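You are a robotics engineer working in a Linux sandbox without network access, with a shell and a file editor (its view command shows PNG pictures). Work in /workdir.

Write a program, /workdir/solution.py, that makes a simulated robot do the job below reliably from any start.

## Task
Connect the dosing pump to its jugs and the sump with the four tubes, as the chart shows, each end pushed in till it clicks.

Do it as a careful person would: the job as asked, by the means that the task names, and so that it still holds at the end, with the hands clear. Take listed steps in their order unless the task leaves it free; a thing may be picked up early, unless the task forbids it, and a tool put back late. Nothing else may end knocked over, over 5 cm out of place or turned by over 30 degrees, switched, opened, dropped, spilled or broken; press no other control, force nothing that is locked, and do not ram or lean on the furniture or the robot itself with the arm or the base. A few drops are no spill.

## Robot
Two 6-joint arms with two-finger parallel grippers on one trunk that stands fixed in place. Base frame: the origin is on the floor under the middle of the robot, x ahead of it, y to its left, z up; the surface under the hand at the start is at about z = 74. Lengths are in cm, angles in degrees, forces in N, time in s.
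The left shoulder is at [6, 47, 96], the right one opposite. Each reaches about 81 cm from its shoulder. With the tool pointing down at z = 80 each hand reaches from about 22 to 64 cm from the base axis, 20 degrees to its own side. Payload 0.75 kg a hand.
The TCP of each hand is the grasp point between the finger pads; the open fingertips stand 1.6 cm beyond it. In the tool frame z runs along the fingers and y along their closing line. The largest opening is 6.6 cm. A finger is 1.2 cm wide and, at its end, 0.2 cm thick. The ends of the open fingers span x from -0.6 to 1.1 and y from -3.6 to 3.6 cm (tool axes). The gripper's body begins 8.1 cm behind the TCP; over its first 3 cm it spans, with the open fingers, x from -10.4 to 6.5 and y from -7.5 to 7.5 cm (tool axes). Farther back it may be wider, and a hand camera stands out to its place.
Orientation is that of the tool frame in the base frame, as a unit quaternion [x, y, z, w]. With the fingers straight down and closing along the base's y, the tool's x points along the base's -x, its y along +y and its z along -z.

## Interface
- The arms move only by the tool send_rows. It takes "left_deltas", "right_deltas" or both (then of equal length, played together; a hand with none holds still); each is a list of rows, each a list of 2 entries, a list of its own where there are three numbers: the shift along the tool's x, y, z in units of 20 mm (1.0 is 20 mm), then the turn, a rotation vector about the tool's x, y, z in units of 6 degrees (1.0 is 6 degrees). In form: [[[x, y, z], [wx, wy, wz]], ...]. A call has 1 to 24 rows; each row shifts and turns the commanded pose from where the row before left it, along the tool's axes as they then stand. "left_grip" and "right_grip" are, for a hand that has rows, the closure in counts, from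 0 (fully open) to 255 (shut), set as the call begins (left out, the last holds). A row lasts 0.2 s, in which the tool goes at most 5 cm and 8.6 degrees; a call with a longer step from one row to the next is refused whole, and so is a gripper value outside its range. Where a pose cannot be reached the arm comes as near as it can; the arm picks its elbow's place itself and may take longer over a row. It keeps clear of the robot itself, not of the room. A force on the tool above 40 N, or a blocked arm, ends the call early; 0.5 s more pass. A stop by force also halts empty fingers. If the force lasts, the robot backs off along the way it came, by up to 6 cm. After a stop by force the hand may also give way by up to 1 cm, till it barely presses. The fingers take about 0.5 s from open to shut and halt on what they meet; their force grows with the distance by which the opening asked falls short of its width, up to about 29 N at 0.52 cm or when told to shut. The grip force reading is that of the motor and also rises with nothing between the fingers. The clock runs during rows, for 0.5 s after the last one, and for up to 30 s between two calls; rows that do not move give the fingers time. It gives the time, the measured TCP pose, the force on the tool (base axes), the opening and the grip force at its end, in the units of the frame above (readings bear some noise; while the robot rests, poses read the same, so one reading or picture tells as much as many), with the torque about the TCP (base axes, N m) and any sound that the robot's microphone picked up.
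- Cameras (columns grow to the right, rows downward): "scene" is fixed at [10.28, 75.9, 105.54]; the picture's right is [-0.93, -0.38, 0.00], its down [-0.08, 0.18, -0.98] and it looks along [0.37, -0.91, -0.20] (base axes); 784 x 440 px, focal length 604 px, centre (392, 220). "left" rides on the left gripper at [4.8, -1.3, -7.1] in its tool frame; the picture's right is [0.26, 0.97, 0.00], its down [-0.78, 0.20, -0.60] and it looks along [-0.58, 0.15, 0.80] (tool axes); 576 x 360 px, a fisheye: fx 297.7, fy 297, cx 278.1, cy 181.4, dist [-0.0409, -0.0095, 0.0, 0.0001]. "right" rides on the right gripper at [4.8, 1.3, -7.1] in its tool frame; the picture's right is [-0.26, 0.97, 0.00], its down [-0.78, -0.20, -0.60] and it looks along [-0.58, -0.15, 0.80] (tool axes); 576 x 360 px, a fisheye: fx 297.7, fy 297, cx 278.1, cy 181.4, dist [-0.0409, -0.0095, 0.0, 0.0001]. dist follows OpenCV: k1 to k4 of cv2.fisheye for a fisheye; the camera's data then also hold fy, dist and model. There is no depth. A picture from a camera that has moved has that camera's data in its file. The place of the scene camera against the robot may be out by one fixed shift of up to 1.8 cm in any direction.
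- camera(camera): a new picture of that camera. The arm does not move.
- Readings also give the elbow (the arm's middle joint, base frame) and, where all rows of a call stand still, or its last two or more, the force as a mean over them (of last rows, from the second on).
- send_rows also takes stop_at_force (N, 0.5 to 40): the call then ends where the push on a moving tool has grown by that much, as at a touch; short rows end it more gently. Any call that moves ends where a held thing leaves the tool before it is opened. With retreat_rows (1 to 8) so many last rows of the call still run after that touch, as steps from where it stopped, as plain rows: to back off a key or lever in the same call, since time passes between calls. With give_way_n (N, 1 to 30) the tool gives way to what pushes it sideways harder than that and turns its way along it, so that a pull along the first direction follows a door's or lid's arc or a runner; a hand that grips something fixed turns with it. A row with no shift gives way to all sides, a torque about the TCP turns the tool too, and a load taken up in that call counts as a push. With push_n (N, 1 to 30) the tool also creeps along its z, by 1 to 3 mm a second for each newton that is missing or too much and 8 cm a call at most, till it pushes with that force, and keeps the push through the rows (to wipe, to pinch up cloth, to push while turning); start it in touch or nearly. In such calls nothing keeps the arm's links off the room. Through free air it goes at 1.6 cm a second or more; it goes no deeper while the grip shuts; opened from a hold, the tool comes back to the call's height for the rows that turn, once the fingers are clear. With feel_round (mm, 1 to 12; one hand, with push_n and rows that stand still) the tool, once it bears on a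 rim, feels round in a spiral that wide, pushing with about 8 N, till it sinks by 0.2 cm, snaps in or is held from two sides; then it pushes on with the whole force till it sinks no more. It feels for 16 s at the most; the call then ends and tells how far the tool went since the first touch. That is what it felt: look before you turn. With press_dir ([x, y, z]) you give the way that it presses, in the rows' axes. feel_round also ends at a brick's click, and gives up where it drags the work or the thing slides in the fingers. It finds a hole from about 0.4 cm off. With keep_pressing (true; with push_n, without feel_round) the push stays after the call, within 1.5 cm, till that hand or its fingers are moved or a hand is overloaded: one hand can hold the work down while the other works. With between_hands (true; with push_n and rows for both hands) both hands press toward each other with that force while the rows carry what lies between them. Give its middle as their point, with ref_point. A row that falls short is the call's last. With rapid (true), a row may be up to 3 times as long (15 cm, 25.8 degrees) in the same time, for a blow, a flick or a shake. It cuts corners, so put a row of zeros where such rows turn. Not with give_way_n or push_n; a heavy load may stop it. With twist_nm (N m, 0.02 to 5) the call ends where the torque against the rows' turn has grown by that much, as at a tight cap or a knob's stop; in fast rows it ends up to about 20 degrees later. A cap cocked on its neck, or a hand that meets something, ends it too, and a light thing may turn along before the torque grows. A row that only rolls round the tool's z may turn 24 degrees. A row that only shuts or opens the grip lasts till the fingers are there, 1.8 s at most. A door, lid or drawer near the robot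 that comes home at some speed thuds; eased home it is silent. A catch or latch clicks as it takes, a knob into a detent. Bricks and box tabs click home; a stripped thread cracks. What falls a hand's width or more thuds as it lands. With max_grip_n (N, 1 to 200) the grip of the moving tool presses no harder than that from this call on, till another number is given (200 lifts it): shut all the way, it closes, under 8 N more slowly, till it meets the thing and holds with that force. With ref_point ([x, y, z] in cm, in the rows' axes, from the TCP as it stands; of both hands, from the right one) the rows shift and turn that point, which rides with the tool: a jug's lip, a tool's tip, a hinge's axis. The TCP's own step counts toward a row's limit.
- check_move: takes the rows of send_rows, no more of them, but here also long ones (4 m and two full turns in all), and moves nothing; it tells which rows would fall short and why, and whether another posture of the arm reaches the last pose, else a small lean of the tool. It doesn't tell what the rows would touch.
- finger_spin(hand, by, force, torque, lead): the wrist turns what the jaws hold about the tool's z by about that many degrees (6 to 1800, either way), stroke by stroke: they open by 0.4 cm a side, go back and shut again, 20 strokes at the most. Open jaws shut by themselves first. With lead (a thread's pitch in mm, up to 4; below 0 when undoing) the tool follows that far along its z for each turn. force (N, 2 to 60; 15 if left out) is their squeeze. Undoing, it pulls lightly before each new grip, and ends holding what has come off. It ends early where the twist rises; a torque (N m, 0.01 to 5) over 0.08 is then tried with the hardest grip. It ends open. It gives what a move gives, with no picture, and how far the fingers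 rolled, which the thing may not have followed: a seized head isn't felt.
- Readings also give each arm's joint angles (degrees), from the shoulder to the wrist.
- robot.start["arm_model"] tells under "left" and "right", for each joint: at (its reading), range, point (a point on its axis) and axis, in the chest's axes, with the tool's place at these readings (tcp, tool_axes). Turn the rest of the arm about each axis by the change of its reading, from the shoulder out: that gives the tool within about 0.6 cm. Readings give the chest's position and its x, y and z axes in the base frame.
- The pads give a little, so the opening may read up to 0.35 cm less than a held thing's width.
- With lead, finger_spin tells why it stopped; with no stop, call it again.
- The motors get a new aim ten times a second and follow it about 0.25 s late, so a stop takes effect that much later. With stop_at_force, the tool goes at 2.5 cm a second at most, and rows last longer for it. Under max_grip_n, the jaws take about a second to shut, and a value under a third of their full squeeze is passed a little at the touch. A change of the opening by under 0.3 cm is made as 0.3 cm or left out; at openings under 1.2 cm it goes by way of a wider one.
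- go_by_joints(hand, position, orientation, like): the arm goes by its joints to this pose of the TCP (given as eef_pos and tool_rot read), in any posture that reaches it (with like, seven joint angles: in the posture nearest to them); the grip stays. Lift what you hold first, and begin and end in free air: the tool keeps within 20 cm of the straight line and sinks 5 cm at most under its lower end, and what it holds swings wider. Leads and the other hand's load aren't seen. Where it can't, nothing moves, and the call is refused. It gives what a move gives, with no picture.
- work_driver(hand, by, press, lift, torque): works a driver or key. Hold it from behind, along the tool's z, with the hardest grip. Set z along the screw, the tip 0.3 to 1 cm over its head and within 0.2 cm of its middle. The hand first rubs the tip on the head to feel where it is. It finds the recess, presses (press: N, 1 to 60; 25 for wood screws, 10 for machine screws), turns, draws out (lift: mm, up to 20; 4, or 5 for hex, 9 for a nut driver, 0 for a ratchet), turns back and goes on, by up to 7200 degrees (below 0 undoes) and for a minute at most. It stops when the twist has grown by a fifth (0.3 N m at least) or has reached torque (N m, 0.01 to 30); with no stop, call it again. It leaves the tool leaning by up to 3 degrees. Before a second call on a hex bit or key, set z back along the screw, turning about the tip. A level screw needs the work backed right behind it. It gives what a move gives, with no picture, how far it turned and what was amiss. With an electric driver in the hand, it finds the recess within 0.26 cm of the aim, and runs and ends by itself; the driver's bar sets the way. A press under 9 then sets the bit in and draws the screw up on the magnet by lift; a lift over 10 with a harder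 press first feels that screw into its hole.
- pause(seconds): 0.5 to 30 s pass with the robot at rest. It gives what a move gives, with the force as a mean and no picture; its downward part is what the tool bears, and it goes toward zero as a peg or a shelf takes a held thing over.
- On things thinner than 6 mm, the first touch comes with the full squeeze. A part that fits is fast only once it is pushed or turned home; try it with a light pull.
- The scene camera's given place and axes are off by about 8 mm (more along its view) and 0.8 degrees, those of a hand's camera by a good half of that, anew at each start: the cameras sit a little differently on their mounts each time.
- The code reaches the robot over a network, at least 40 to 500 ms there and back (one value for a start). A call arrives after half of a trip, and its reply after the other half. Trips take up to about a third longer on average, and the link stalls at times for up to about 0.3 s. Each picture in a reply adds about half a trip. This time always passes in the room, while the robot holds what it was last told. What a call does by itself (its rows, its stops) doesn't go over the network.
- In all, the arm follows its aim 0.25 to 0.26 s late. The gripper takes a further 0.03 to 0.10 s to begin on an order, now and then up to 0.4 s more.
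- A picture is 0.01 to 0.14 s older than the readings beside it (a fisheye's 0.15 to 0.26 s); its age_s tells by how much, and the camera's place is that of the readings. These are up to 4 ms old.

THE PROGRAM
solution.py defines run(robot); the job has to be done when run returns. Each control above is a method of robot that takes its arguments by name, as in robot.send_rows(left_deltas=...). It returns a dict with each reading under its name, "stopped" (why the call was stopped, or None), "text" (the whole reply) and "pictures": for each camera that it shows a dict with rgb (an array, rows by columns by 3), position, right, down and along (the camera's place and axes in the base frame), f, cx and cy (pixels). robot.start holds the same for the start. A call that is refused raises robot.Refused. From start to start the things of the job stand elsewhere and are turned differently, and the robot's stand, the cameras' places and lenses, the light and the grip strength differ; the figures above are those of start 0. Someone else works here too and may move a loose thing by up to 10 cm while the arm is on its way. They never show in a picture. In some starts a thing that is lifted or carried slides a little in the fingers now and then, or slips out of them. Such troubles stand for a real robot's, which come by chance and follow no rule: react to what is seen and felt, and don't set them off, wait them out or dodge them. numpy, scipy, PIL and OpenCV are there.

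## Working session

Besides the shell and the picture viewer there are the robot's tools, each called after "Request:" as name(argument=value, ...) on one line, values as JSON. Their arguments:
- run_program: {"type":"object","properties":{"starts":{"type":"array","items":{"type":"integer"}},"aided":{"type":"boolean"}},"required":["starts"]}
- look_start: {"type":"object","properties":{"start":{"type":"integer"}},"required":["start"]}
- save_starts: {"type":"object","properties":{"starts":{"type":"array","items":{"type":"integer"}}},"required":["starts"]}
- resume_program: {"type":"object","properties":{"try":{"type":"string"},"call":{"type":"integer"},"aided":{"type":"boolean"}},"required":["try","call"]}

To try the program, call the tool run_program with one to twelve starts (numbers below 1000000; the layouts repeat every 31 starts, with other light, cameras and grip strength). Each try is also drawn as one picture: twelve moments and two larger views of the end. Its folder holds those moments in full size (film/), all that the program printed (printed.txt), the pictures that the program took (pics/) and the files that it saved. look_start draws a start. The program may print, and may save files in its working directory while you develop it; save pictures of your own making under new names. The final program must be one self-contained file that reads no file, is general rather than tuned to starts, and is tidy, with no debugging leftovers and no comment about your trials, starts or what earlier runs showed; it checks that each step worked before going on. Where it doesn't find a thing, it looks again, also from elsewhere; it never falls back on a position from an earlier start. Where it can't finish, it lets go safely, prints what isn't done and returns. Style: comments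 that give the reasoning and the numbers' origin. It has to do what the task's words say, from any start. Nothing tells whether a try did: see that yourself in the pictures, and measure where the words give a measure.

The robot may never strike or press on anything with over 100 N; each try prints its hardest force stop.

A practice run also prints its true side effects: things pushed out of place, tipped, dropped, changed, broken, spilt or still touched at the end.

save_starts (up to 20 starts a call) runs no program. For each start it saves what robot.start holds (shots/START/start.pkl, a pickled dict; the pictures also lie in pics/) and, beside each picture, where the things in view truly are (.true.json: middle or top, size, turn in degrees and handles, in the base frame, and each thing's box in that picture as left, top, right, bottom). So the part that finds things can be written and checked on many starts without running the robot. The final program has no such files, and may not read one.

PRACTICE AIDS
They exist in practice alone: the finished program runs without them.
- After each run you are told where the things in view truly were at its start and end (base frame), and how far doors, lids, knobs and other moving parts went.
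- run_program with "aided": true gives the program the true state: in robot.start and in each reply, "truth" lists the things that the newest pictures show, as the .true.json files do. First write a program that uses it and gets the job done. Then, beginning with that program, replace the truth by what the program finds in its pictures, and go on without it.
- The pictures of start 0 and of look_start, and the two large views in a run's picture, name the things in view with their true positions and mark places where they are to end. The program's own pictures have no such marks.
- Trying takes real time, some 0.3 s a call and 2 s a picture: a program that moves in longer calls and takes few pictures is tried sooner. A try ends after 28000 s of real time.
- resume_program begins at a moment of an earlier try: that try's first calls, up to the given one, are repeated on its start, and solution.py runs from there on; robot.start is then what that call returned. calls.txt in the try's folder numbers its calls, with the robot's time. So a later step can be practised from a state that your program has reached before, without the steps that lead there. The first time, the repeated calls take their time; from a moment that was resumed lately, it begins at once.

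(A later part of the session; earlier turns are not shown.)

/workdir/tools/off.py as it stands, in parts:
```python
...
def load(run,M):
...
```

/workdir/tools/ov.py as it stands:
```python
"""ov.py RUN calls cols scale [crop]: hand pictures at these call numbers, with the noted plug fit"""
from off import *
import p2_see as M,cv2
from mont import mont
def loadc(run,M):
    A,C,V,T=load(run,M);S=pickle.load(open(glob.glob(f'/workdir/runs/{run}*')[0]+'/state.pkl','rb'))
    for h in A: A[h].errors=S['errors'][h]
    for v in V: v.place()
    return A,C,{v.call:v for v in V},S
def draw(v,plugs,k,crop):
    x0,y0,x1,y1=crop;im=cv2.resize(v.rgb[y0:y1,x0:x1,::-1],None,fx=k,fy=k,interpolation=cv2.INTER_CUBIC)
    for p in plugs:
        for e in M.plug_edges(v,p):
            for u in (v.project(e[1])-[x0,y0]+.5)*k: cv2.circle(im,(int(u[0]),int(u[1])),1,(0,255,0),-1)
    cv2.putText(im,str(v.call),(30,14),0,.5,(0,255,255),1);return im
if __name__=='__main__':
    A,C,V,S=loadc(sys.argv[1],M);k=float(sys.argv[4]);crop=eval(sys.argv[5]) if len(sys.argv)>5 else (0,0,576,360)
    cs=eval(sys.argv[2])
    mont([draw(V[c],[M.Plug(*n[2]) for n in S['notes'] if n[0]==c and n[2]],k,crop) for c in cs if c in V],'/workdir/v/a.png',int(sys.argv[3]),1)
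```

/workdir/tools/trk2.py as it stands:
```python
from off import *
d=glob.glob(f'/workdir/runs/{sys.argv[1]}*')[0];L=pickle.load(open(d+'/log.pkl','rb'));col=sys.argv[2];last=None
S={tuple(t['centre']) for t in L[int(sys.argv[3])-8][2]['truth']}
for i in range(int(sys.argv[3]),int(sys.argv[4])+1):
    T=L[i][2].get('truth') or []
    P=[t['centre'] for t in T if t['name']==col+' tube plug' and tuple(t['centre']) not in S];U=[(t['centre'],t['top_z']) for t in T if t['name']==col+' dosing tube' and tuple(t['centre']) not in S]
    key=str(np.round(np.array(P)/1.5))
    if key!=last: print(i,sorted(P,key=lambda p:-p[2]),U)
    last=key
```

```bash
cd /workdir; cat src/p2_see.py; cat src/p3_map.py
```

```text
from p1_arm import *  # PART

# ---------------------------------------------------------------------------------------
# Pictures
# ---------------------------------------------------------------------------------------

COLOURS = ("red", "blue")
# The table top's colour ratios in white light; they give each camera's white balance.
TABLE_TINT = np.array([1.0, 0.885, 0.735])


def sample(image, pixels):
    """Bilinear look-up of any array of pixels; zero outside the picture."""
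    flat = pixels.reshape(-1, 2).astype(np.float32)
    padded = np.vstack([flat, np.zeros((-len(flat) % 512, 2), np.float32)]).reshape(-1, 512, 2)
    values = cv2.remap(image, padded, None, cv2.INTER_LINEAR)
    return values.reshape((-1,) + image.shape[2:])[:len(flat)].reshape(pixels.shape[:-1] + image.shape[2:])


class Camera:
    """A hand's fisheye camera: its lens, its nominal mount and its white balance."""

    def __init__(self, arm):
        picture = arm.robot.start["pictures"][arm.hand]
        self.arm = arm
        self.focal = np.array([picture["f"], picture["fy"]])
        self.middle = np.array([picture["cx"], picture["cy"]])
        self.distortion = np.array(picture["dist"])
        u, _, v = np.linalg.svd(np.array([picture["right"], picture["down"], picture["along"]], float).T)
        self.mount_axes = arm.read_axes.T @ u @ v
        self.mount_position = arm.read_axes.T @ (np.array(picture["position"]) - arm.read_position)
        self.gains = None

    def mount(self):
        """The calibrated place and axes of the camera in the tool frame."""
        errors = self.arm.errors
        return self.mount_position + errors[6:9], turn(errors[9:12]) @ self.mount_axes

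    def stretch(self, angle):
        return 1 + np.polyval([*self.distortion[::-1], 0], angle ** 2)

    def project(self, local):
        radius = np.hypot(local[..., 0], local[..., 1]) + 1e-12
        angle = np.arctan2(radius, local[..., 2])
        return local[..., :2] * (angle * self.stretch(angle) / radius)[..., None] * self.focal + self.middle

    def unproject(self, pixels):
        flat = (pixels - self.middle) / self.focal
        radius = np.linalg.norm(flat, axis=-1) + 1e-12
        angle = radius
        for _ in range(8):
            angle = radius / self.stretch(angle)
        return np.concatenate([flat * (np.sin(angle) / radius)[..., None], np.cos(angle)[..., None]], -1)

    def look(self):
        return View(self, self.arm.robot.camera(camera=self.arm.hand)["pictures"][self.arm.hand]["rgb"])


class View:
    """One picture, the pose it was taken from, and maps of what its pixels look like."""

    def __init__(self, camera, rgb):
        self.camera, self.q, self.plugs = camera, camera.arm.q.copy(), {}
        self.place()
        if camera.gains is None:
            # The strip between the robot and the things is mostly bare table.
            strip = np.array([[x, y, TABLE] for x in np.arange(26, 42, 0.5) for y in np.arange(-35, 35, 0.5)])
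            seen = sample(rgb.astype(np.float32), self.project(strip))
            seen = seen[(seen[:, 0] > 90) & (seen.max(1) < 252)]
            camera.gains = TABLE_TINT / np.median(seen / seen[:, :1], 0) if len(seen) else np.ones(3)
        self.image = cv2.GaussianBlur(rgb.astype(np.float32), (0, 0), 0.6) * camera.gains.astype(np.float32)
        red, green, blue = np.moveaxis(self.image, -1, 0)
        self.tint = {"red": red - green, "blue": blue - red}
        self.coloured = {"red": ramp((red - green) / (red + 20), 0.2, 0.45),
                         "blue": ramp((blue - red) / (blue + 20), 0.08, 0.33)}
        self.white = ramp(blue / (red + 1), 0.78, 0.9) * ramp(green, 55, 90) * (1 - self.coloured["blue"])
        self.pale = self.image.min(2)

    def place(self):
        position, axes = self.camera.mount()
        self.centre, self.tool = self.camera.arm.pose(position, self.q)
        self.axes = self.tool @ axes

    def in_tool_frame(self):
        """The same picture for things that ride with the hand."""
        view = copy.copy(self)
        view.centre, view.axes = self.camera.mount()
        return view

    def project(self, points):
        return self.camera.project((points - self.centre) @ self.axes)

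    def rays(self, pixels):
        return self.camera.unproject(pixels) @ self.axes.T

    def on_plane(self, pixels, height):
        rays = self.rays(pixels)
        return self.centre + rays * ((height - self.centre[2]) / rays[..., 2])[..., None]

    def slopes(self, points):
        """Pixels per cm along x, y and z at these points."""
        pixels = self.project(points)
        return np.stack([(self.project(points + e * 0.01) - pixels) * 100 for e in np.eye(3)], -1)

    def normals(self, points, tangents, outward):
        """Picture directions square to the tangents of an edge, on its outward side."""
        slopes = self.slopes(points)
        normals = unit(np.einsum("nij,nj->ni", slopes, tangents)[:, ::-1] * [1, -1])
        return normals * np.sign(np.einsum("ni,nij,nj->n", normals, slopes, outward))[:, None], slopes


def find_edges(image, pixels, normals, reach):
    """How far along each normal the image falls most steeply, and how steeply. In a colour
    image any change counts, and the outermost clear one is taken: a highlight on metal has
    far steeper edges than the metal's outline."""
    margin = np.ceil(reach) + 1
    steps = np.arange(-margin, margin + 0.01, 0.5)
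    profile = sample(image, pixels[:, None] + steps[:, None] * normals[:, None])
    fall, steps = profile[:, :-2] - profile[:, 2:], steps[1:-1]
    if image.ndim == 3:
        fall = np.linalg.norm(fall, axis=-1) / np.sqrt(3)
        fall = np.pad(fall, ((0, 0), (1, 1)), constant_values=np.inf)
        peaks = (fall[:, 1:-1] >= fall[:, :-2]) & (fall[:, 1:-1] > fall[:, 2:])
        fall = fall[:, 1:-1]
        clear = peaks & (fall > np.maximum(5, 0.2 * fall.max(1, keepdims=True)))
        liking = fall * np.exp(-0.5 * (steps / (1.2 * reach)) ** 2) + 1000 * clear * (steps + margin)
    else:
        liking = fall * np.exp(-0.5 * (steps / (1.2 * reach)) ** 2)
    index = np.argmax(liking, 1).clip(1, len(steps) - 2)
    before, peak, after = (fall[np.arange(len(index)), index + k] for k in (-1, 0, 1))
    between = np.clip(0.5 * (before - after) / np.minimum(before - 2 * peak + after, -1e-6), -1, 1)
    inside = ((pixels > 3) & (pixels < np.array(image.shape[1::-1]) - 4)).all(1)
    return steps[index] + 0.5 * between, peak * inside


def robust_step(slopes, misses, weights, prior_slopes, prior_misses, scale):
    """A least-squares step in which misses far beyond scale count for little."""
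    step = np.zeros(slopes.shape[1])
    for _ in range(5):
        w = weights / (1 + ((misses - slopes @ step) / scale) ** 2)
        step = np.linalg.solve(slopes.T @ (slopes * w[:, None]) + prior_slopes.T @ prior_slopes,
                               slopes.T @ (w * misses) + prior_slopes.T @ prior_misses)
    return step


# ---------------------------------------------------------------------------------------
# Ports: flat rings round a hole, white on a jug's coloured lid, else coloured on black
# ---------------------------------------------------------------------------------------

RING_OUTER, RING_INNER = 1.1, 0.58
JUG_TOP, PUMP_TOP, SUMP_TOP = 84.5, 81.9, 84.55


def fit_ring(views, colour, on_jug, centre, spread, reaches=(3, 2, 1.5, 1.5)):
    """Fits both edges of a ring in one or more views; spread is how far the centre may move
    along x, y and z. Returns the centre and the share of edge points that agree."""
    angles = np.linspace(0, 2 * np.pi, 48, endpoint=False)
    radial = np.tile(np.column_stack([np.cos(angles), np.sin(angles), 0 * angles]), (2, 1))
    radii, outward = np.repeat([RING_OUTER, RING_INNER], 48), np.repeat([1, -1], 48)
    prior = np.diag(1 / np.r_[spread, 0.3])
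    # The unknowns: the centre's shift and how many pixels blur widens the ring by.
    state = np.zeros(4)
    for reach in reaches:
        rows, misses, weights = [], [], []
        points = centre + state[:3] + radial * radii[:, None]
        for view in views:
            normals, slopes = view.normals(points, np.cross(UP, radial), radial * outward[:, None])
            offset, steepness = find_edges(view.tint[colour] * (-1 if on_jug else 1), view.project(points),
                                           normals, reach)
            rows.append(np.column_stack([np.einsum("ni,nij->nj", normals, slopes), np.ones(96)]))
            misses.append(offset - state[3])
            weights.append(ramp(steepness / max(np.percentile(steepness, 80), 4), 0.2, 0.6))
        rows, misses, weights = map(np.concatenate, (rows, misses, weights))
        step = robust_step(rows, misses, weights / 0.6 ** 2, prior, -prior @ state, 0.3 * reach)
        state += step
    return centre + state[:3], np.mean((weights > 0.5) & (abs(misses - rows @ step) < 0.6))


def find_rings(view, low=(33, -56), high=(72, 50)):
    """All rings between two corners, as (colour, on a jug, centre). The picture is flattened
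    onto a plane between the heights of the ports and matched against a ring."""
    scale, height = 8, (PUMP_TOP + JUG_TOP) / 2
    x, y = np.meshgrid(*(np.arange(a, b, 1 / scale) for a, b in zip(low, high)), indexing="ij")
    plane = np.stack([x, y, np.full_like(x, height)], -1)
    pixels = view.project(plane).astype(np.float32)
    # Seen flatter than 20 degrees or from over 45 cm, a ring is only a few pixels thick.
    distance = np.linalg.norm(plane - view.centre, axis=-1)
    usable = (view.centre[2] - height > 0.34 * distance) & (distance < 45)
    radius = np.hypot(*np.mgrid[-12:13, -12:13]) / scale
    disc, ring = radius <= 1.5, (radius >= RING_INNER) & (radius <= RING_OUTER)
    around, core = disc & (radius > 1.27), (radius > 0.7) & (radius < 1.0)

    def mean(image, mask):
        return cv2.filter2D(image, -1, (mask / mask.sum()).astype(np.float32))

    light = cv2.remap(view.image.max(2), pixels, None, cv2.INTER_LINEAR)
    pale = cv2.remap(view.pale, pixels, None, cv2.INTER_LINEAR)
    looks_right = {True: mean(pale, core) > 1.3 * np.maximum(mean(pale, around), mean(pale, radius < 0.45)),
                   False: mean(light, around) < 1.1 * mean(light, core)}
    found = []
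    for colour in COLOURS:
        tint = cv2.remap(np.maximum(view.tint[colour], 0), pixels, None, cv2.INTER_LINEAR)
        deviation = np.sqrt(np.maximum(mean(tint ** 2, disc) - mean(tint, disc) ** 2, 0) + 9)
        for on_jug in (True, False):
            pattern = ~ring & (radius > 0.4) if on_jug else ring
            pattern = cv2.GaussianBlur(pattern.astype(np.float32), (0, 0), 1.1)
            pattern = (pattern - pattern[disc].mean()) * disc / pattern[disc].std() / disc.sum()
            score = cv2.filter2D(tint, -1, pattern) / deviation * usable * looks_right[on_jug]
            for i, j in zip(*np.nonzero((score > 0.55) & (score >= cv2.dilate(score, np.ones((13, 13)))))):
                centre, share = fit_ring([view], colour, on_jug, plane[i, j], (3, 3, 3))
                if share > 0.6:
                    found.append((colour, on_jug, centre))
    return found


# ---------------------------------------------------------------------------------------
# Plugs: a metal pin, a white body with a coloured band, a white tail and the tube
# ---------------------------------------------------------------------------------------

# Places along the plug's axis from the middle of its band, and radii, measured in close-ups.
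PIN_TIP, BODY_FRONT, BAND_HALF, SHOULDER_AT, TAIL_END = 2.63, 1.72, 0.3, -0.65, -1.49
BODY_RADIUS, TAIL_RADIUS, PIN_RADIUS = 0.75, 0.4, 0.26


class Plug:
    """A plug's colour, the middle of its band and the way its pin points."""

    def __init__(self, colour, centre, axis, score=1.0):
        self.colour, self.centre, self.axis, self.score = colour, centre, axis, score

    def at(self, along):
        return self.centre + self.axis * along

    def moved(self, position, axes):
        return Plug(self.colour, position + axes @ self.centre, axes @ self.axis, self.score)


def rest_height(dip):
    """The band's height over the table when the plug dips by this angle, on its body or pin."""
    return max(BODY_RADIUS * np.cos(dip) + (BODY_FRONT - 0.15) * np.sin(dip),
               PIN_RADIUS + (PIN_TIP - PIN_RADIUS) * np.sin(dip))


def find_plugs(view, colour, dips=(0,), floor=TABLE, near=None, least=0.4):
    """Plugs resting on a floor, best first. Each coloured pixel beside a white one is tried as
    the band, with every heading and dip (degrees), against the look of a plug."""
    coloured = view.coloured[colour]
    rows, columns = np.nonzero((coloured > 0.35) & (cv2.dilate(view.white, np.ones((15, 15))) > 0.6))
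    pixels = np.column_stack([columns, rows]).astype(float)
    pixels = pixels[view.rays(pixels)[:, 2] < -0.4]
    spots = view.on_plane(pixels, floor + 1.4)
    keep = (spots[:, 0] > 15) & (spots[:, 0] < 75) & (abs(spots[:, 1]) < 60)
    if near is not None:
        keep &= np.linalg.norm((spots - near[0])[:, :2], axis=1) < near[1]
    if not keep.any():
        return []
    pixels = pixels[keep][np.unique(np.round(spots[keep, :2] / 0.17), axis=0, return_index=True)[1]]

    def patch(places, angles, radius):
        return [(s, radius * np.sin(np.radians(a)), radius * np.cos(np.radians(a)) - BODY_RADIUS)
                for s in places for a in angles]

    parts = [patch([0], [-45, -20, 0, 20, 45], 0.75), patch([0.7, 1.05, 1.4], [-40, 0, 40], 0.75),
             patch([-0.5], [-25, 0, 25], 0.68) + patch([-1.05], [0], 0.35), patch([-1.9, -2.3], [0], 0.2),
             patch([0, 0.6, 1.2], [-90, 90], 1.15)]
    ends, template = np.cumsum([len(part) for part in parts])[:-1], np.concatenate(parts)
    looks = np.dstack([coloured, view.white]).astype(np.float32)
    best = [(0.0, None, None)] * len(pixels)
    for dip in np.radians(dips):
        height = floor + rest_height(dip)
        spots = view.on_plane(pixels, height + 0.6)
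        toward, slopes = unit(view.centre - spots), view.slopes(spots)
        for angle in range(0, 360, 10):
            axis = heading(angle) * np.cos(dip) - UP * np.sin(dip)
            facing = unit(toward - np.outer(toward @ axis, axis))
            frame = slopes @ np.stack([np.broadcast_to(axis, facing.shape), np.cross(axis, facing), facing], -1)
            seen = sample(looks, pixels[:, None] + template @ frame.transpose(0, 2, 1))
            band, body, tail, tube, beside = (part.mean(1) for part in np.split(seen, ends, 1))
            score = (band[:, 0] * body[:, 1] ** 1.5 * (0.25 + 0.75 * tail[:, 1]) * (1 - tail[:, 0])
                     * (0.4 + 0.6 * tube[:, 0]) * (1 - 0.8 * beside.sum(1).clip(0, 1)))
            for i in np.nonzero(score > least)[0]:
                if score[i] > best[i][0]:
                    ray = spots[i] - BODY_RADIUS * facing[i] - view.centre
                    best[i] = score[i], view.centre + ray * (height - view.centre[2]) / ray[2], axis
    plugs = []
    for score, centre, axis in sorted((b for b in best if b[0]), key=lambda b: -b[0]):
        if all(np.linalg.norm(view.project(centre) - view.project(p.centre))
               > 1.2 * view.camera.focal[0] / np.linalg.norm(centre - view.centre) for p in plugs):
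            plugs.append(Plug(colour, centre, axis, score))
    return plugs


def plug_edges(view, plug):
    """The plug's edges as a view sees them: for each kind the map that falls across them,
    their points, tangents and outward directions."""
    axis, toward = plug.axis, view.centre - plug.centre
    level = toward - (toward @ axis) * axis
    facing = unit(level)
    side = np.cross(axis, facing)

    def arcs(along, radius, span, count, sense):
        angles = np.radians(np.linspace(-span, span, count))[:, None]
        return (plug.at(along) + radius * (facing * np.cos(angles) + side * np.sin(angles)),
                side * np.cos(angles) - facing * np.sin(angles), np.tile(axis * sense, (count, 1)))

    def flanks(first, last, radius, count):
        cosine = radius / np.linalg.norm(level)
        sense = np.repeat([1, -1], count)[:, None]
        along = np.tile(np.linspace(first, last, count), 2)[:, None]
        return (plug.at(along) + radius * (facing * cosine + side * sense * np.sqrt(1 - cosine ** 2)),
                np.tile(axis, (2 * count, 1)), side * sense)

    ball = plug.at(PIN_TIP - PIN_RADIUS)
    sight = unit(view.centre - ball)
    ahead = unit(axis - (axis @ sight) * sight)
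    angles = np.radians([-40, -20, 0, 20, 40])[:, None]
    rim = ahead * np.cos(angles) + np.cross(sight, ahead) * np.sin(angles)
    tint = view.tint[plug.colour]
    return [(tint, *arcs(BAND_HALF, BODY_RADIUS, 60, 11, 1)),
            (tint, *arcs(-BAND_HALF, BODY_RADIUS, 60, 11, -1)),
            (tint, *flanks(-0.15, 0.15, BODY_RADIUS, 3)),
            (view.pale, *flanks(0.45, 1.45, BODY_RADIUS, 9)),
            (tint, *arcs(TAIL_END, TAIL_RADIUS, 22, 4, 1)),
            (view.image, *flanks(-1.35, -1.0, TAIL_RADIUS, 4)),
            (view.image, *flanks(2.05, 2.4, PIN_RADIUS, 4)),
            (view.image, ball + PIN_RADIUS * rim, np.cross(sight, rim), rim)]


def fit_plug(views, plug, up, spread, reaches=(4, 3, 2, 1.5, 1.5)):
    """Fits a plug's edges in one or more views. spread says how far it may shift (cm) along
    its axis, sideways and along `up`, and swing (degrees) sideways and along `up`. The score
    of the result is the share of edge points that agree."""
    sideways = unit(np.cross(up, plug.axis))
    frame = np.column_stack([plug.axis, sideways, np.cross(plug.axis, sideways)])
    prior = np.diag(1 / np.r_[spread[:3], np.radians(spread[3:]), 0.3, 0.3])
    # The unknowns: shift, swing, and how many pixels blur widens the band and the body by.
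    state = np.zeros(7)

    def fitted():
        return Plug(plug.colour, plug.centre + frame @ state[:3], unit(frame @ np.r_[1, state[3:5]]))

    for reach in reaches:
        rows, misses, weights, now = [], [], [], fitted()
        for view in views:
            for kind, (image, points, tangents, outward) in enumerate(plug_edges(view, now)):
                normals, slopes = view.normals(points, tangents, outward)
                offset, steepness = find_edges(image, view.project(points), normals, reach)
                shift = np.einsum("ni,nij->nj", normals, slopes)
                swing = np.cross(points - now.centre, shift) @ np.column_stack([frame[:, 2], -frame[:, 1]])
                blur = np.tile([image is view.tint[plug.colour], image is view.pale], (len(points), 1))
                rows.append(np.column_stack([shift @ frame, swing, blur]))
                misses.append(offset - blur @ state[5:])
                weights.append(ramp(steepness, 2, 8))
        rows, misses, weights = map(np.concatenate, (rows, misses, weights))
        step = robust_step(rows, misses, weights / 0.7 ** 2, prior, -prior @ state, 0.35 * reach)
        state += step
    result = fitted()
    result.score = np.mean((weights > 0.5) & (abs(misses - rows @ step) < 0.9))
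    return result


from p2_see import *  # PART

# ---------------------------------------------------------------------------------------
# Calibration: the rings and plugs, seen from many poses, show each arm's errors
# ---------------------------------------------------------------------------------------

# Expected sizes of Arm.errors: the hand lies 2 to 6 degrees from its reading, mostly through
# the wrist joints, and a camera sits about 4 mm and half a degree off on its mount.
ERROR_SPREAD = np.r_[np.radians([1.0, 0.7, 0.7, 3.0, 2.0, 2.0]), [0.4] * 3, np.radians([0.4] * 3), [0.3] * 3]


class Mark:
    """A ring or a lying plug as a point in the room, with the pixels at which views saw it."""

    def __init__(self, kind, colour, centre, height, height_spread, view, axis=None):
        self.kind, self.colour, self.axis = kind, colour, axis
        self.height, self.height_spread = height, height_spread
        self.sightings = [(view, view.project(centre))]
        self.centre = view.on_plane(self.sightings[0][1], height)


def find_marks(view):
    marks = []
    for colour, on_jug, centre in find_rings(view):
        kind, height, spread = ("jug", JUG_TOP, 0.05) if on_jug else ("port", (PUMP_TOP + SUMP_TOP) / 2, 1.5)
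        marks.append(Mark(kind, colour, centre, height, spread, view))
    for colour in COLOURS:
        for plug in find_plugs(view, colour):
            plug = fit_plug([view], plug, UP, (1, 1, 0.01, 15, 1), (2, 1.5, 1.5))
            if plug.score > 0.55:
                marks.append(Mark("plug", colour, plug.centre, TABLE + BODY_RADIUS, 0.1, view, plug.axis))
    return marks


class Calibration:
    """A bundle adjustment of both arms' errors and all marks, grown view by view."""

    def __init__(self, arms, freedom=1.0):
        self.arms, self.views, self.marks = list(arms), [], []
        self.prior = np.concatenate([arm.errors for arm in self.arms])
        self.spread = np.tile(ERROR_SPREAD, 2) * freedom
        self.covariance = np.diag(self.spread ** 2)

    def linearise(self, view, indices):
        """Where marks should appear in a view, how that changes with the unknowns, and how
        many pixels a sighting may be off: a third of a pixel and half a millimetre."""
        arm = view.camera.arm
        points = np.array([self.marks[i].centre for i in indices])
        slopes = view.slopes(points)
        motion = np.zeros((6, 15))
        motion[:, :6] = jacobian(arm.hand, view.q + arm.errors[:6], view.camera.mount()[0])
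        motion[:3, 6:9], motion[3:, 9:12], motion[:3, 12:] = view.tool, view.tool, np.eye(3)
        rows = np.zeros((len(points), 2, 30 + 3 * len(self.marks)))
        first = 15 * self.arms.index(arm)
        for row, index, point, slope in zip(rows, indices, points, slopes):
            row[:, first:first + 15] = -slope @ (motion[:3] + np.cross(motion[3:].T, point - view.centre).T)
            row[:, 30 + 3 * index:33 + 3 * index] = slope
        noise = np.hypot(0.35, 0.05 * view.camera.focal[0] / np.linalg.norm(points - view.centre, axis=1))
        return view.project(points), rows, noise * [1.5 if self.marks[i].kind == "plug" else 1 for i in indices]

    def match(self, view, seen):
        """Pairs new sightings with known marks. Like things lie closer together than the pose
        is known at first, so whole sets of pairs are weighed: each pair in turn starts a set,
        and every pair taken narrows down where the others must be."""
        pairs = [(i, j) for i, new in enumerate(seen) for j, old in enumerate(self.marks)
                 if (new.kind, new.colour) == (old.kind, old.colour)
                 and (new.axis is None or new.axis @ old.axis > 0.9)
                 and np.linalg.norm(new.centre - old.centre) < 9]
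        if not pairs:
            return {}
        expected, rows, noise = self.linearise(view, [j for _, j in pairs])
        rows = rows.reshape(2 * len(pairs), -1)
        all_misses = (np.array([seen[i].sightings[0][1] for i, _ in pairs]) - expected).ravel()
        all_spread = rows @ self.covariance @ rows.T + np.diag(np.repeat(1.5 * noise, 2) ** 2)
        best = 0, {}
        for k in range(len(pairs)):
            misses, spread, total, chosen = all_misses, all_spread, 0, {}

            def gain(n):
                # Log odds against a new mark, which could turn up anywhere in 300 x 300 pixels.
                part, miss = spread[2 * n:2 * n + 2, 2 * n:2 * n + 2], misses[2 * n:2 * n + 2]
                return np.log(300 ** 2 / (2 * np.pi * np.sqrt(np.linalg.det(part)))) - miss @ np.linalg.solve(part, miss) / 2

            while k is not None:
                total += gain(k)
                chosen[pairs[k][0]] = pairs[k][1]
                part = slice(2 * k, 2 * k + 2)
                pull = spread[:, part] @ np.linalg.inv(spread[part, part])
                misses, spread = misses - pull @ misses[part], spread - pull @ spread[part]
                gains = {n: gain(n) for n, (i, j) in enumerate(pairs) if i not in chosen and j not in chosen.values()}
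                k = max(gains, key=gains.get) if gains and max(gains.values()) > 0 else None
            if total > best[0]:
                best = total, chosen
        return best[1]

    def add(self, view):
        view.place()
        seen = find_marks(view)
        chosen = self.match(view, seen)
        for i, mark in enumerate(seen):
            if i in chosen:
                self.marks[chosen[i]].sightings += mark.sightings
            else:
                self.marks.append(mark)
        self.views.append(view)
        self.solve()

    def solve(self):
        """Returns the median miss of the sightings, in units of their noise."""
        for _ in range(3):
            size = 30 + 3 * len(self.marks)
            weight = np.r_[self.spread, [s for m in self.marks for s in (30, 30, m.height_spread)]] ** -2.0
            away = np.r_[np.concatenate([arm.errors for arm in self.arms]) - self.prior,
                         [s for m in self.marks for s in (0, 0, m.centre[2] - m.height)]]
            matrix, right, sizes = np.diag(weight), -weight * away, [0.0]
            for view in self.views:
                seen = [(i, pixel) for i, m in enumerate(self.marks) for v, pixel in m.sightings if v is view]
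                if seen:
                    expected, rows, noise = self.linearise(view, [i for i, _ in seen])
                    misses = np.array([pixel for _, pixel in seen]) - expected
                    sizes += list(np.linalg.norm(misses, axis=1) / noise)
                    trust = np.repeat(1 / (noise ** 2 + (misses ** 2).sum(1) / 9), 2)
                    rows = rows.reshape(-1, size)
                    matrix += rows.T @ (rows * trust[:, None])
                    right += rows.T @ (trust * misses.ravel())
            self.covariance = np.linalg.inv(matrix)
            step = self.covariance @ right
            for arm, change in zip(self.arms, step[:30].reshape(2, 15)):
                arm.errors = arm.errors + change
            for mark, change in zip(self.marks, step[30:].reshape(-1, 3)):
                mark.centre = mark.centre + change
            for view in self.views:
                view.place()
        return np.median(sizes)

    def finish(self):
        """Once the heights tell the pump's rings from the sump's, those heights are known exactly."""
        for mark in self.marks:
            if mark.kind == "port" and len(mark.sightings) > 1:
                mark.kind, mark.height = min(("pump", PUMP_TOP), ("sump", SUMP_TOP),
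                                             key=lambda top: abs(top[1] - mark.centre[2]))
                mark.height_spread = 0.05
        self.solve()
        return self.solve()
```

```bash
cd /workdir/tools; python notes.py 023; cat off.py; cat mont.py; ls ../runs/023_start0 ../runs/023_start0/film | head -40
```

```text
## 023_start0
50 buffer jug L c0.2 (33,10) h-84 dip-0 40 0 held.77 n-100 d-160 <13:.63 16:-1.05!>
97 pump B in R c0.2 (35,-1) h-169 dip38 40 0
   112 P: pump B in: the plug is not in the fingers
125 pump B in R c0.8 (40,6) h169 dip43 40 -20 held.54 n20 <3:.09 5:.14 7:.15> held.63 @0.20 0 <3:0.05 5:0.08 7:0.08> held.58 @-0.15 0 <3:.02 5:.01 7:0.00> held.61 @0.03 0.17 <3:0.03 5:0.03 7:0.03> held.61 @0.03 -0.17 <3:0.02 5:0.03 7:0.02> held.61 @0.35 0 <3:0.03 5:0.03 7:0.03> held.61 @-0.30 0 <16:.50 19:-1.01!>
235 calcium jug L c0.0 (34,-6) h-105 dip-1 40 0
   235 P: calcium jug: no clear way for the right arm
   237 P: Giving up the tube from the calcium jug to the pump A in: the red plug is not to be found
   237 P: The right hand stays where it is: no clear way for the right arm
237 sump A R c0.3 (32,-23) h91 dip1 40 0 held.76 n100 d160 <13:.55 16:.96!>
287 pump A out R c0.5 (39,-12) h173 dip32 40 0
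   300 P: pump A out: the plug is not in the fingers
311 pump A out R c3.7 (37,-18) h-163 dip29 33 20 held.39
   323 P: pump A out: the plug lies askew in the fingers
334 pump A out R c4.0 (37,-18) h-169 dip27 33 20 held.63 n-10 <19:.56 22:.86 25:-1.32> SHOULDER <22:.43 26:.78!>
382 sump B R c1.4 (38,-21) h88 dip-0 40 -10 held.86 n100 d160 <13:.57 16:.82 19:-1.21> SHOULDER
   426 P: sump B: the plug does not stand in the sump B
   450 P: Giving up the tube from the sump B to the pump B out: the blue plug is not to be found
   451 P: No plug has clicked into: calcium jug, pump A in, pump B out, sump B
## 023_start1
50 buffer jug L c0.3 (34,-1) h-111 dip1 40 0 held.80 n-100 d-170 <16:.55 19:.98!>
97 pump B in L c1.2 (39,12) h160 dip45 40 0 held.73 n-10 <16:.62 19:.96!>
133 calcium jug L c0.0 (42,2) h-86 dip1 40 0 held.86 n-110 d-170 <13:.57 16:.97!>
180 pump A in L c0.3 (40,23) h143 dip32 40 0 held.85 n10 <13:.58 16:-1.13!>
214 sump A R c0.3 (38,-18) h91 dip-0 40 0 held.87 n110 d170 <13:.60 16:-1.04!>
265 pump A out L c1.4 (40,0) h88 dip27 33 -10 held.82 n0 <16:.60 19:.92!>
302 sump B R c2.9 (45,-17) h74 dip-0 40 -10
   306 P: sump B: the plug does not lie as it did
312 sump B R c4.1 (46,-16) h24 dip-26 20 -10 DETOUR
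   321 P: sump B: the hand met something on its way down
327 sump B R c7.2 (47,-17) h10 dip-7 33 10 held.68 n100 d170 <3:.05 5:.05 7:.06> @0.20 0 <3:.05 5:.06 7:.07> @-0.15 0 <3:.06 5:.06 7:.07> @0.03 0.17 <3:0.01 5:.06 7:.07> @0.03 -0.17 <3:.06 5:.07 7:.08> @0.35 0 <3:.04 5:.04 7:.05> @-0.30 0 <13:.63 16:-1.01!>
   463 P: Giving up the tube from the sump B to the pump B out: the blue plug is not to be found
   464 P: No plug has clicked into: pump B out
## 023_start13
50 buffer jug L c0.3 (35,6) h-87 dip-0 40 0 held.80 n-110 d-170 <16:.60 19:-1.01!>
97 pump B in L c1.6 (39,15) h136 dip34 40 0 held.77 n-10 <16:.89 19:-1.26!>
134 calcium jug L c2.0 (45,3) h-83 dip-0 33 10 held.86 n-100 d-170 <10:.56 13:-1.03!>
180 pump A in L c0.8 (42,23) h139 dip36 33 0 held.66 n10 <19:.65 22:-1.19!>
217 sump A R c0.3 (37,-12) h77 dip0 40 0 held.73 n110 d170 <13:.48 16:.88!>
264 pump A out R c4.1 (35,-4) h177 dip37 40 -20
   278 P: pump A out: the plug is not in the fingers
289 pump A out L c1.5 (38,-4) h173 dip33 33 10 held.65 n-10 <16:.58 19:-1.08!>
325 sump B R c0.1 (35,-2) h92 dip0 40 0
   328 P: sump B: the plug does not lie as it did
334 sump B R c3.8 (41,-2) h83 dip-3 40 0 held.77 n110 d170 <13:.46 16:.91!>
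379 pump B out R c1.3 (35,-20) h-136 dip31 33 0 held.51 n-10 <13:.62 16:-1.01!>
   416 P: All eight plugs clicked home.
## 023_start14
50 calcium jug L c0.1 (34,-10) h-104 dip1 40 0 held.76 n-110 d-170 <13:.61 16:-1.02!>
99 pump A in L c1.4 (37,18) h136 dip37 40 0 held.73 n-10 <13:.55 16:.93!>
134 buffer jug R c4.8 (39,-4) h-116 dip0 -10 0 DETOUR
   137 P: buffer jug: the plug does not lie as it did
143 buffer jug L c0.6 (37,-4) h-94 dip1 40 0 held.80 n-90 d-170 <13:.58 16:.98!>
190 pump B in R c0.2 (36,2) h139 dip23 40 -10 held.79 n60 <13:.59 16:-1.00!>
227 sump A R c0.3 (34,-24) h70 dip0 40 0 held.76 n100 d160 <13:.53 16:.94!>
289 pump A out R c1.3 (43,-8) h79 dip25 33 0 held.79 n0 <19:.43 22:.68 25:.99> SHOULDER <22:.22 26:.46 30:.48> SHOULDER
   341 P: pump A out: the plug does not stand in the pump A out
   362 P: Giving up the tube from the sump A to the pump A out: the red plug is not to be found
363 sump B R c0.1 (37,-18) h68 dip0 40 0 held.79 n100 d170 <16:.59 19:-1.08!>
413 pump B out R c1.6 (35,-32) h-138 dip43 33 0 held.46 n0 <22:.55 25:-1.06!>
   452 P: No plug has clicked into: pump A out
## 023_start19
50 buffer jug L c0.5 (33,3) h-100 dip-0 40 0 held.85 n-90 d-170 <13:.58 16:.94!>
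100 pump B in L c0.8 (41,6) h-162 dip35 40 0 held.65 n10 <13:.60 16:.97!>
135 calcium jug L c0.4 (37,7) h-72 dip-0 40 0 held.79 n-110 d-170 <13:.67 16:-1.05!>
181 pump A in L c0.1 (32,31) h132 dip32 40 0 held.87 n30 <10:.58 13:.96!>
214 sump A R c0.3 (35,-13) h78 dip0 40 0 held.80 n70 d150 <16:.57 19:.99!>
   276 P: Giving up the tube from the sump A to the pump A out: the red plug lies where it cannot be taken
277 sump B R c0.3 (39,-0) h77 dip0 40 0 held.73 n100 d170 <16:.60 19:-1.02!>
323 pump B out R c0.8 (37,-16) h-141 dip34 33 0 held.48 n0 <16:.59 19:.96!>
   359 P: No plug has clicked into: pump A out
## 023_start4
50 buffer jug L c0.5 (28,22) h-80 dip-0 40 0 held.86 n-90 d-170 <13:.63 16:-1.01!>
97 pump B in L c0.2 (35,17) h147 dip33 40 0 held.77 n20 <13:.51 16:.93!>
133 calcium jug L c0.0 (37,17) h-76 dip0 40 0 held.77 n-110 d-170 <16:.60 19:.98!>
179 pump A in L c0.1 (33,30) h141 dip32 40 0 held.80 n30 <22:.66 25:-1.21!>
216 sump A R c0.3 (29,8) h104 dip0 40 0 held.79 n100 d160 <13:.51 16:.93!>
   280 P: Giving up the tube from the sump A to the pump A out: the red plug is not to be found
281 sump B R c0.4 (38,-6) h68 dip0 40 0 held.69 n100 d170 <13:.54 16:.93!>
332 pump B out R c0.7 (38,1) h88 dip10 40 0 held.89 n0 <13:.46 16:.87!>
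   369 P: No plug has clicked into: pump A out
import sys,pickle,glob;sys.path.insert(0,'/workdir/src');sys.path.insert(0,'/workdir/tools')
import numpy as np
np.set_printoptions(precision=2,suppress=True,linewidth=200)
class Stub:
    def __init__(s,start): s.start=start
def load(run,M):
    L=pickle.load(open(glob.glob(f'/workdir/runs/{run}*')[0]+'/log.pkl','rb'))
    rb=Stub(L[0][2]);A={h:M.Arm(rb,h) for h in M.SIDE};C={h:M.Camera(A[h]) for h in A};V=[];T={}
    for i,(n,k,r) in enumerate(L):
        if n=='camera':
            h=k['camera']
            if h=='scene': continue
            v=M.View(C[h],r['pictures'][h]['rgb']);v.rgb=r['pictures'][h]['rgb'];v.call=i;v.truth=r.get('truth');V.append(v)
        elif 'left_eef_pos' in r:
            for h in A: A[h].read(r)
        for t in r.get('truth') or []: T.setdefault((t['name'],tuple(t['centre'])),t)
    return A,C,V,list(T.values())
def ports(T):
    P={}
    for t in T:
        n=t['name'];c=np.array(t['centre'])
        if 'yaw' not in t: continue
        a=np.radians(t['yaw']+90);f=lambda x,y,z:np.array([c[0]+x*np.cos(a)-y*np.sin(a),c[1]+x*np.sin(a)+y*np.cos(a),z])
        if 'jug' in n: P[n[:3]]=f(-3,0,84.5)
        if 'pump' in n: P.update(Ai=f(-3.6,6.9,81.9),Ao=f(-3.6,2.7,81.9),Bi=f(-3.6,-2.7,81.9),Bo=f(-3.6,-6.9,81.9))
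        if 'sump' in n: P.update(SA=f(-4.5,5.2,84.55),SB=f(-4.5,-1.2,84.55))
    return P
import sys,cv2,numpy as np
def mont(files,out,cols,scale=1.0,labels=None):
    ims=[]
    for i,f in enumerate(files):
        im=cv2.imread(f) if isinstance(f,str) else f
        if scale!=1: im=cv2.resize(im,None,fx=scale,fy=scale,interpolation=cv2.INTER_CUBIC if scale>1 else cv2.INTER_AREA)
        im=im.copy()
        lab=labels[i] if labels else (f[-28:] if isinstance(f,str) else str(i))
        cv2.putText(im,lab,(3,14),0,0.45,(0,255,255),1)
        ims.append(im)
    h=max(i.shape[0] for i in ims); w=max(i.shape[1] for i in ims)
    rows=(len(ims)+cols-1)//cols
    M=np.zeros((rows*h,cols*w,3),np.uint8)
    for i,im in enumerate(ims):
        M[i//cols*h:i//cols*h+im.shape[0],i%cols*w:i%cols*w+im.shape[1]]=im
    cv2.imwrite(out,M)
if __name__=='__main__':
    mont(sys.argv[4:],sys.argv[1],int(sys.argv[2]),float(sys.argv[3]))
../runs/023_start0:
calls.txt
film
film.png
log.pkl
notes.txt
pics
printed.txt
solution.py
state.pkl

../runs/023_start0/film:
00_0s.png
01_30s.png
02_72s.png
03_99s.png
04_128s.png
05_160s.png
06_230s.png
07_287s.png
08_355s.png
09_441s.png
10_611s.png
11_709s.png
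```

```bash
cd /workdir/tools; python notes.py 023_start14 227 262 | cut -c1-150; python trk2.py 023_start14 red 236 290; echo; python notes.py 023_start14 363 400 | grep -E "hang|way|insert" | cut -c1-150; python trk2.py 023_start14 blue 372 414
```

```text
## 023_start14
227 way sump A (.34 right [33.86 -24.25 74.74] [.35 .94 -.00] (40 0 3.20) True)
230 pick view [-.05 .11 .00] [.28 .96 -.02] .85 err[.47 -.06 -.07]
232 pick view [.01 .12 .01] [.28 .96 -.01] .84 err[.53 -.05 -.06]
238 closed 1.39 [-.31 .00 .75] [.77 .00 .64]
240 held [-.30 .01 .68] [.78 -.01 .63] (.76 .76) err[.65 -.06 .05]
242 hang [31.00 -26.45 111.00] 160.00 0 [39.33 -6.16 85.70 2.25 101.65 143.18]
244 hang [31.00 -26.45 111.00] 160.00 0 [38.71 -5.45 84.88 2.29 102.91 -62.10]
245 hang [31.00 -26.45 111.00] 160.00 0 [30.28 -35.56 121.99 19.49 51.37 -95.70]
246 hang [40.04 -26.45 111.00] 160.00 0 [19.40 -18.67 110.21 30.02 51.58 -110.58]
247 hang [45.68 -28.51 92.51] 160.00 0 [12.69 1.75 125.78 67.99 29.61 -161.11]
247 insert sump A right 100
250 hold change .94
250 ring [.07 -.09 -.03] .99
252 hold change .70
252 ring [.08 -.10 -.02] 1.00
255 hold change .72
255 ring [.07 -.10 -.02] 1.00
259 at .03 0 [.04 -.01 -.02] [-.01 -.01 -1.00]
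236 [] []
238 [[33.2, -23.5, 74.8]] [([27.9, -33.8, 74.4], 74.8)]
239 [[33.1, -23.4, 78.7], [28.9, -22.1, 74.8]] [([28.1, -33.7, 75.5], 78.7)]
241 [[33.2, -23.3, 90.7], [28.5, -20.5, 75.0]] [([29.3, -32.5, 82.0], 90.7)]
242 [[30.3, -25.7, 110.5], [23.1, -39.2, 80.6]] [([27.9, -36.8, 99.7], 112.8)]
243 [[30.3, -26.2, 110.5], [38.4, -25.0, 79.8]] [([35.3, -19.8, 98.5], 112.7)]
244 [[30.4, -26.3, 110.6], [34.8, -19.0, 79.6]] [([29.6, -17.9, 98.5], 112.8)]
245 [[30.5, -26.1, 111.1], [27.9, -16.5, 79.4]] [([24.7, -20.9, 98.7], 113.4)]
246 [[39.9, -26.1, 110.6], [32.4, -16.8, 78.5]] [([32.8, -21.5, 98.2], 113.0)]
247 [[45.3, -28.0, 92.7], [37.4, -11.5, 75.2]] [([34.6, -23.4, 85.7], 95.1)]
248 [[50.5, -32.7, 92.0], [40.4, -9.7, 75.3]] [([42.9, -23.8, 87.6], 96.6)]
249 [[50.2, -32.6, 90.3], [40.4, -9.8, 75.3]] [([42.3, -24.3, 86.6], 94.9)]
250 [[50.2, -32.6, 90.3], [40.4, -9.7, 75.3]] [([42.3, -24.3, 86.6], 94.9)]
251 [[49.9, -29.9, 88.6], [40.7, -9.3, 75.3]] [([41.1, -22.9, 86.1], 93.3)]
254 [[50.0, -29.9, 87.6], [40.9, -9.1, 75.3]] [([41.1, -22.8, 85.7], 92.3)]
259 [[49.9, -29.9, 86.7], [41.3, -8.8, 75.2]] [([40.9, -22.7, 85.0], 91.4)]
263 [[49.9, -29.9, 86.2], [41.8, -8.2, 75.2]] [([41.3, -22.7, 84.1], 90.9)]

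363 way sump B (.13 right [36.95 -17.64 74.74] [.37 .93 -.00] (40 0 3.20) True)
379 hang [31.00 -34.69 111.00] 170.00 0 [25.71 -14.75 94.52 1.90 101.74 147.10]
381 hang [31.00 -34.69 111.00] 170.00 0 [25.92 -13.73 93.81 2.22 102.55 -75.60]
382 hang [31.00 -34.69 111.00] 170.00 0 [-7.01 -39.94 128.31 51.82 70.20 -139.48]
383 hang [39.06 -34.69 111.00] 170.00 0 [-4.11 -22.28 117.15 53.02 64.74 -141.68]
384 hang [44.97 -35.73 92.51] 170.00 1 [-5.64 5.05 123.16 65.93 53.31 -165.09]
384 insert sump B right 100
387 hold change .45
389 hold change .64
392 hold change .80
372 [] []
374 [[38.6, -16.9, 74.8]] []
375 [[38.5, -17.1, 78.7], [41.3, -18.1, 74.8]] [([35.2, -27.9, 75.4], 78.7)]
377 [[38.5, -16.8, 86.0], [42.6, -17.2, 74.8]] [([34.4, -26.1, 78.4], 86.0)]
378 [[31.0, -33.2, 108.3], [25.8, -49.4, 79.2]] [([24.6, -43.8, 98.1], 110.3)]
379 [[30.4, -34.3, 110.6], [25.0, -46.9, 80.3]] [([24.0, -43.4, 99.9], 112.9)]
380 [[30.2, -34.4, 110.3], [38.9, -29.1, 78.7]] [([39.1, -30.4, 98.6], 112.5)]
381 [[30.4, -34.4, 110.4], [29.3, -26.1, 78.7]] [([30.3, -25.3, 98.6], 112.7)]
382 [[30.5, -34.5, 111.0], [23.7, -30.7, 80.7]] [([22.8, -29.0, 100.2], 113.3)]
383 [[39.0, -34.2, 110.6], [30.0, -31.7, 80.6]] [([30.6, -29.1, 100.0], 113.0)]
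384 [[44.6, -35.3, 92.7], [32.0, -31.4, 75.8]] [([35.5, -26.6, 90.5], 96.3)]
385 [[50.2, -39.1, 92.4], [33.8, -32.6, 75.6]] [([44.3, -30.3, 89.6], 97.4)]
386 [[49.8, -38.9, 90.2], [33.9, -32.5, 75.6]] [([44.3, -29.8, 88.7], 95.5)]
388 [[49.3, -36.1, 88.5], [33.9, -32.4, 75.5]] [([43.4, -27.6, 87.8], 93.9)]
391 [[49.3, -36.3, 87.5], [33.9, -32.4, 75.5]] [([43.4, -27.6, 87.5], 93.1)]
400 [[49.4, -36.3, 86.2], [33.9, -32.5, 75.4]] [([43.4, -27.2, 86.7], 91.8)]
```

```bash
cd /workdir/tools; cat > t14.py <<'EOF'
from off import *
def bearing(v): return np.degrees(np.arctan2(v[1],v[0]))
def wrap(a): return (a+180)%360-180
for d in sorted(sum((glob.glob(f'/workdir/runs/{g}*') for g in sys.argv[1].split(',')),[])):
    L=pickle.load(open(d+'/log.pkl','rb'));N=pickle.load(open(d+'/state.pkl','rb'))['notes']
    ways=[i for i,n in enumerate(N) if n[1][0]=='way']
    for a,b in zip(ways,ways[1:]+[len(N)]):
        seg=N[a:b];H=[n for n in seg if n[1][0]=='hang']
        if len(H)<4: continue
        w=seg[0][1];port=w[1];c,ax=w[2][2],w[2][3];col='red' if port in('calcium jug','sump A') else 'blue'
        def plugs(i): return [np.array(t['centre']) for t in L[i][2].get('truth') or [] if t['name']==col+' tube plug']
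        k=[n[0] for n in seg if n[1][0]=='closed'][0]
        P0=sorted(plugs(k),key=lambda p:np.linalg.norm(p-c));S={tuple(p) for p in P0[2:]}
        side=np.cross(ax,P0[1]-P0[0])[2] if len(P0)>1 else np.nan
        s=1 if w[2][1]=='left' else -1
        out=[]
        ins=[n for n in seg if n[1][0]=='insert'][0];n_=ins[1][3];dd=H[0][1][2]
        for h in H:
            P=sorted([p for p in plugs(h[0]) if p[2]>76.5 and not 82<p[2]<87],key=lambda p:-p[2])
            out.append('%4.0f/%2.0f'%(s*wrap(bearing(P[1]-P[0])-dd),np.linalg.norm((P[1]-P[0])[:2])) if len(P)>1 else '   -   ')
        e=seg[-1][0]
        print(d[-11:],'%-11s'%port,'matex %+.0f'%(side*s),'n',n_,'d %.0f'%dd,*out[:4])
EOF
python t14.py 022,023
```

```text
/023_start0 buffer jug  matex -4 n -100 d -160  -81/11  105/ 8   54/10   33/11
/023_start0 sump A      matex -4 n 100 d 160  -89/12  103/ 8   57/10   35/11
/023_start0 sump B      matex +5 n 100 d 160 -146/ 7   70/ 8   23/ 8    8/ 9
/023_start1 buffer jug  matex +5 n -100 d -170    -      69/ 9   23/ 8    7/10
/023_start1 calcium jug matex +8 n -110 d -170 -115/ 9   65/ 8   18/ 8    4/10
/023_start1 sump A      matex -5 n 110 d 170  -72/ 9  101/ 8   55/10   29/12
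/023_start1 sump B      matex -2 n 100 d 170    3/ 9   74/ 9   51/10   32/12
023_start13 buffer jug  matex +5 n -110 d -170 -113/14   64/ 9   18/ 8    3/10
023_start13 calcium jug matex +5 n -100 d -170 -121/ 9   79/ 8   27/ 8   10/10
023_start13 sump A      matex -6 n 110 d 170  -32/ 7  105/ 8   56/10   34/12
023_start13 sump B      matex -2 n 110 d 170 -110/10   66/ 8   21/ 8    6/10
023_start14 calcium jug matex +5 n -110 d -170 -123/12   55/ 8   12/ 8    0/10
023_start14 buffer jug  matex +6 n -90 d -170 -110/15   88/ 9    -       -   
023_start14 sump A      matex -4 n 100 d 160  -82/15  101/ 9   55/10   31/12
023_start14 sump B      matex +3 n 100 d 170  -77/14   72/ 8   19/ 8    6/ 9
023_start19 buffer jug  matex -6 n -90 d -170  -86/13  112/ 9   64/10   39/12
023_start19 calcium jug matex +4 n -110 d -170 -111/ 8   67/ 9   19/ 8    5/10
023_start19 sump A      matex -5 n 70 d 150  -85/12  113/ 8   63/10   31/11
023_start19 sump B      matex +4 n 100 d 170 -112/ 9   72/ 8   20/ 8    5/ 9
/023_start4 buffer jug  matex +4 n -90 d -170  -97/15   86/ 9   28/ 8   12/ 9
/023_start4 calcium jug matex +5 n -110 d -170 -104/10   66/ 9   19/ 8    5/10
/023_start4 sump A      matex -5 n 100 d 160 -101/10  102/ 8   53/10   32/12
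/023_start4 sump B      matex -4 n 100 d 170  -64/14  115/ 8   58/10   38/12
```

```bash
cd /workdir/tools; python notes.py 023_start0 97 140 | cut -c1-170; python trk2.py 023_start0 blue 100 126; python notes.py 023_start0 287 325 | cut -c1-170;  python ov.py 023_start0 "range(98,142)" 4 0.7
```

```text
## 023_start0
97 new? (([34.56 -1.15 76.04] [-.77 -.15 -.62] .80))
97 way pump B in (.25 right [34.56 -1.15 76.04] [-.77 -.15 -.62] (40 0 3.20) True)
102 pick view [-.27 .09 .58] [-.77 -.17 -.62] .86 err[.12 .24 .35]
104 pick view [-.16 .26 .41] [-.81 -.23 -.54] .52 err[.01 -.02 .42]
110 closed .00 [-.23 -.00 .68] [.77 -.00 .64]
112 P: pump B in: the plug is not in the fingers
121 new? ()
123 new? ()
125 new? (([40.18 5.52 75.86] [-.72 .14 -.68] .79))
125 way pump B in (.81 right [40.18 5.52 75.86] [-.72 .14 -.68] (40 -20 3.20) True)
127 pick view [-.07 -.10 .15] [-.71 .16 -.69] .92 err[.09 .21 -.00]
129 pick view [-.10 -.10 .23] [-.71 .15 -.69] .85 err[.06 .22 .08]
135 closed 1.29 [-.37 -.00 .81] [.76 .00 .65]
137 held [-.64 -.01 1.42] [.87 -.07 .49] (.54 .37) err[.25 .20 -.16]
137 insert pump B in right 20
140 hold change .11
140 ring [.08 .07 -.05] 1.00
100 [] []
103 [[33.9, -1.1, 75.7]] [([44.1, 2.4, 86.7], 91.5)]
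105 [[34.3, 0.7, 75.5]] [([45.2, 2.8, 86.2], 91.0)]
106 [[34.4, 1.8, 75.4]] [([44.8, 3.0, 86.3], 91.0)]
107 [[47.7, 13.2, 85.7], [34.4, 1.8, 75.4]] [([44.9, 3.0, 86.2], 91.0)]
113 [[47.7, 13.2, 85.7], [38.1, 5.2, 75.4]] [([46.5, 3.7, 86.8], 91.6)]
118 [[47.7, 13.2, 85.7], [39.6, 5.3, 75.6]] [([46.9, 3.7, 87.4], 92.1)]

## 023_start0
287 new? (([35.10 -5.29 75.04] [-.23 -.97 -.00] .89) ([39.46 -12.22 75.55] [-.84 .11 -.53] .84) ([32.99 -5.13 75.00] [-.07 -1.00 .01] .81))
287 way pump A out (.47 right [39.46 -12.22 75.55] [-.84 .11 -.53] (40 0 3.20) True)
290 pick view [-.05 .07 .03] [-.84 .12 -.53] .92 err[.32 .33 -.04]
292 pick view [-.09 .05 .40] [-.82 .12 -.56] .83 err[.19 .30 .41]
298 closed .00 [-.26 -.00 .79] [.76 .00 .65]
300 P: pump A out: the plug is not in the fingers
309 new? ()
311 new? (([35.05 -5.07 74.77] [-.25 -.97 -.00] .94) ([32.92 -4.93 74.77] [-.05 -1.00 -.00] .91) ([37.05 -18.30 75.45] [-.84 -.25 -.49] .66))
311 way pump A out (3.66 right [37.05 -18.30 75.45] [-.84 -.25 -.49] (33 20 3.20) True)
313 pick view [-.09 .08 .35] [-.81 -.24 -.53] .92 err[.27 .34 .29]
315 pick view [-.05 .03 .11] [-.82 -.24 -.51] .87 err[.30 .29 .05]
321 closed 1.34 [-.39 .00 .82] [.84 -.00 .54]
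323 held [-.30 -.07 1.41] [.62 -.06 .78] (.15 .39) err[1.05 .13 -.48]
323 P: pump A out: the plug lies askew in the fingers
```

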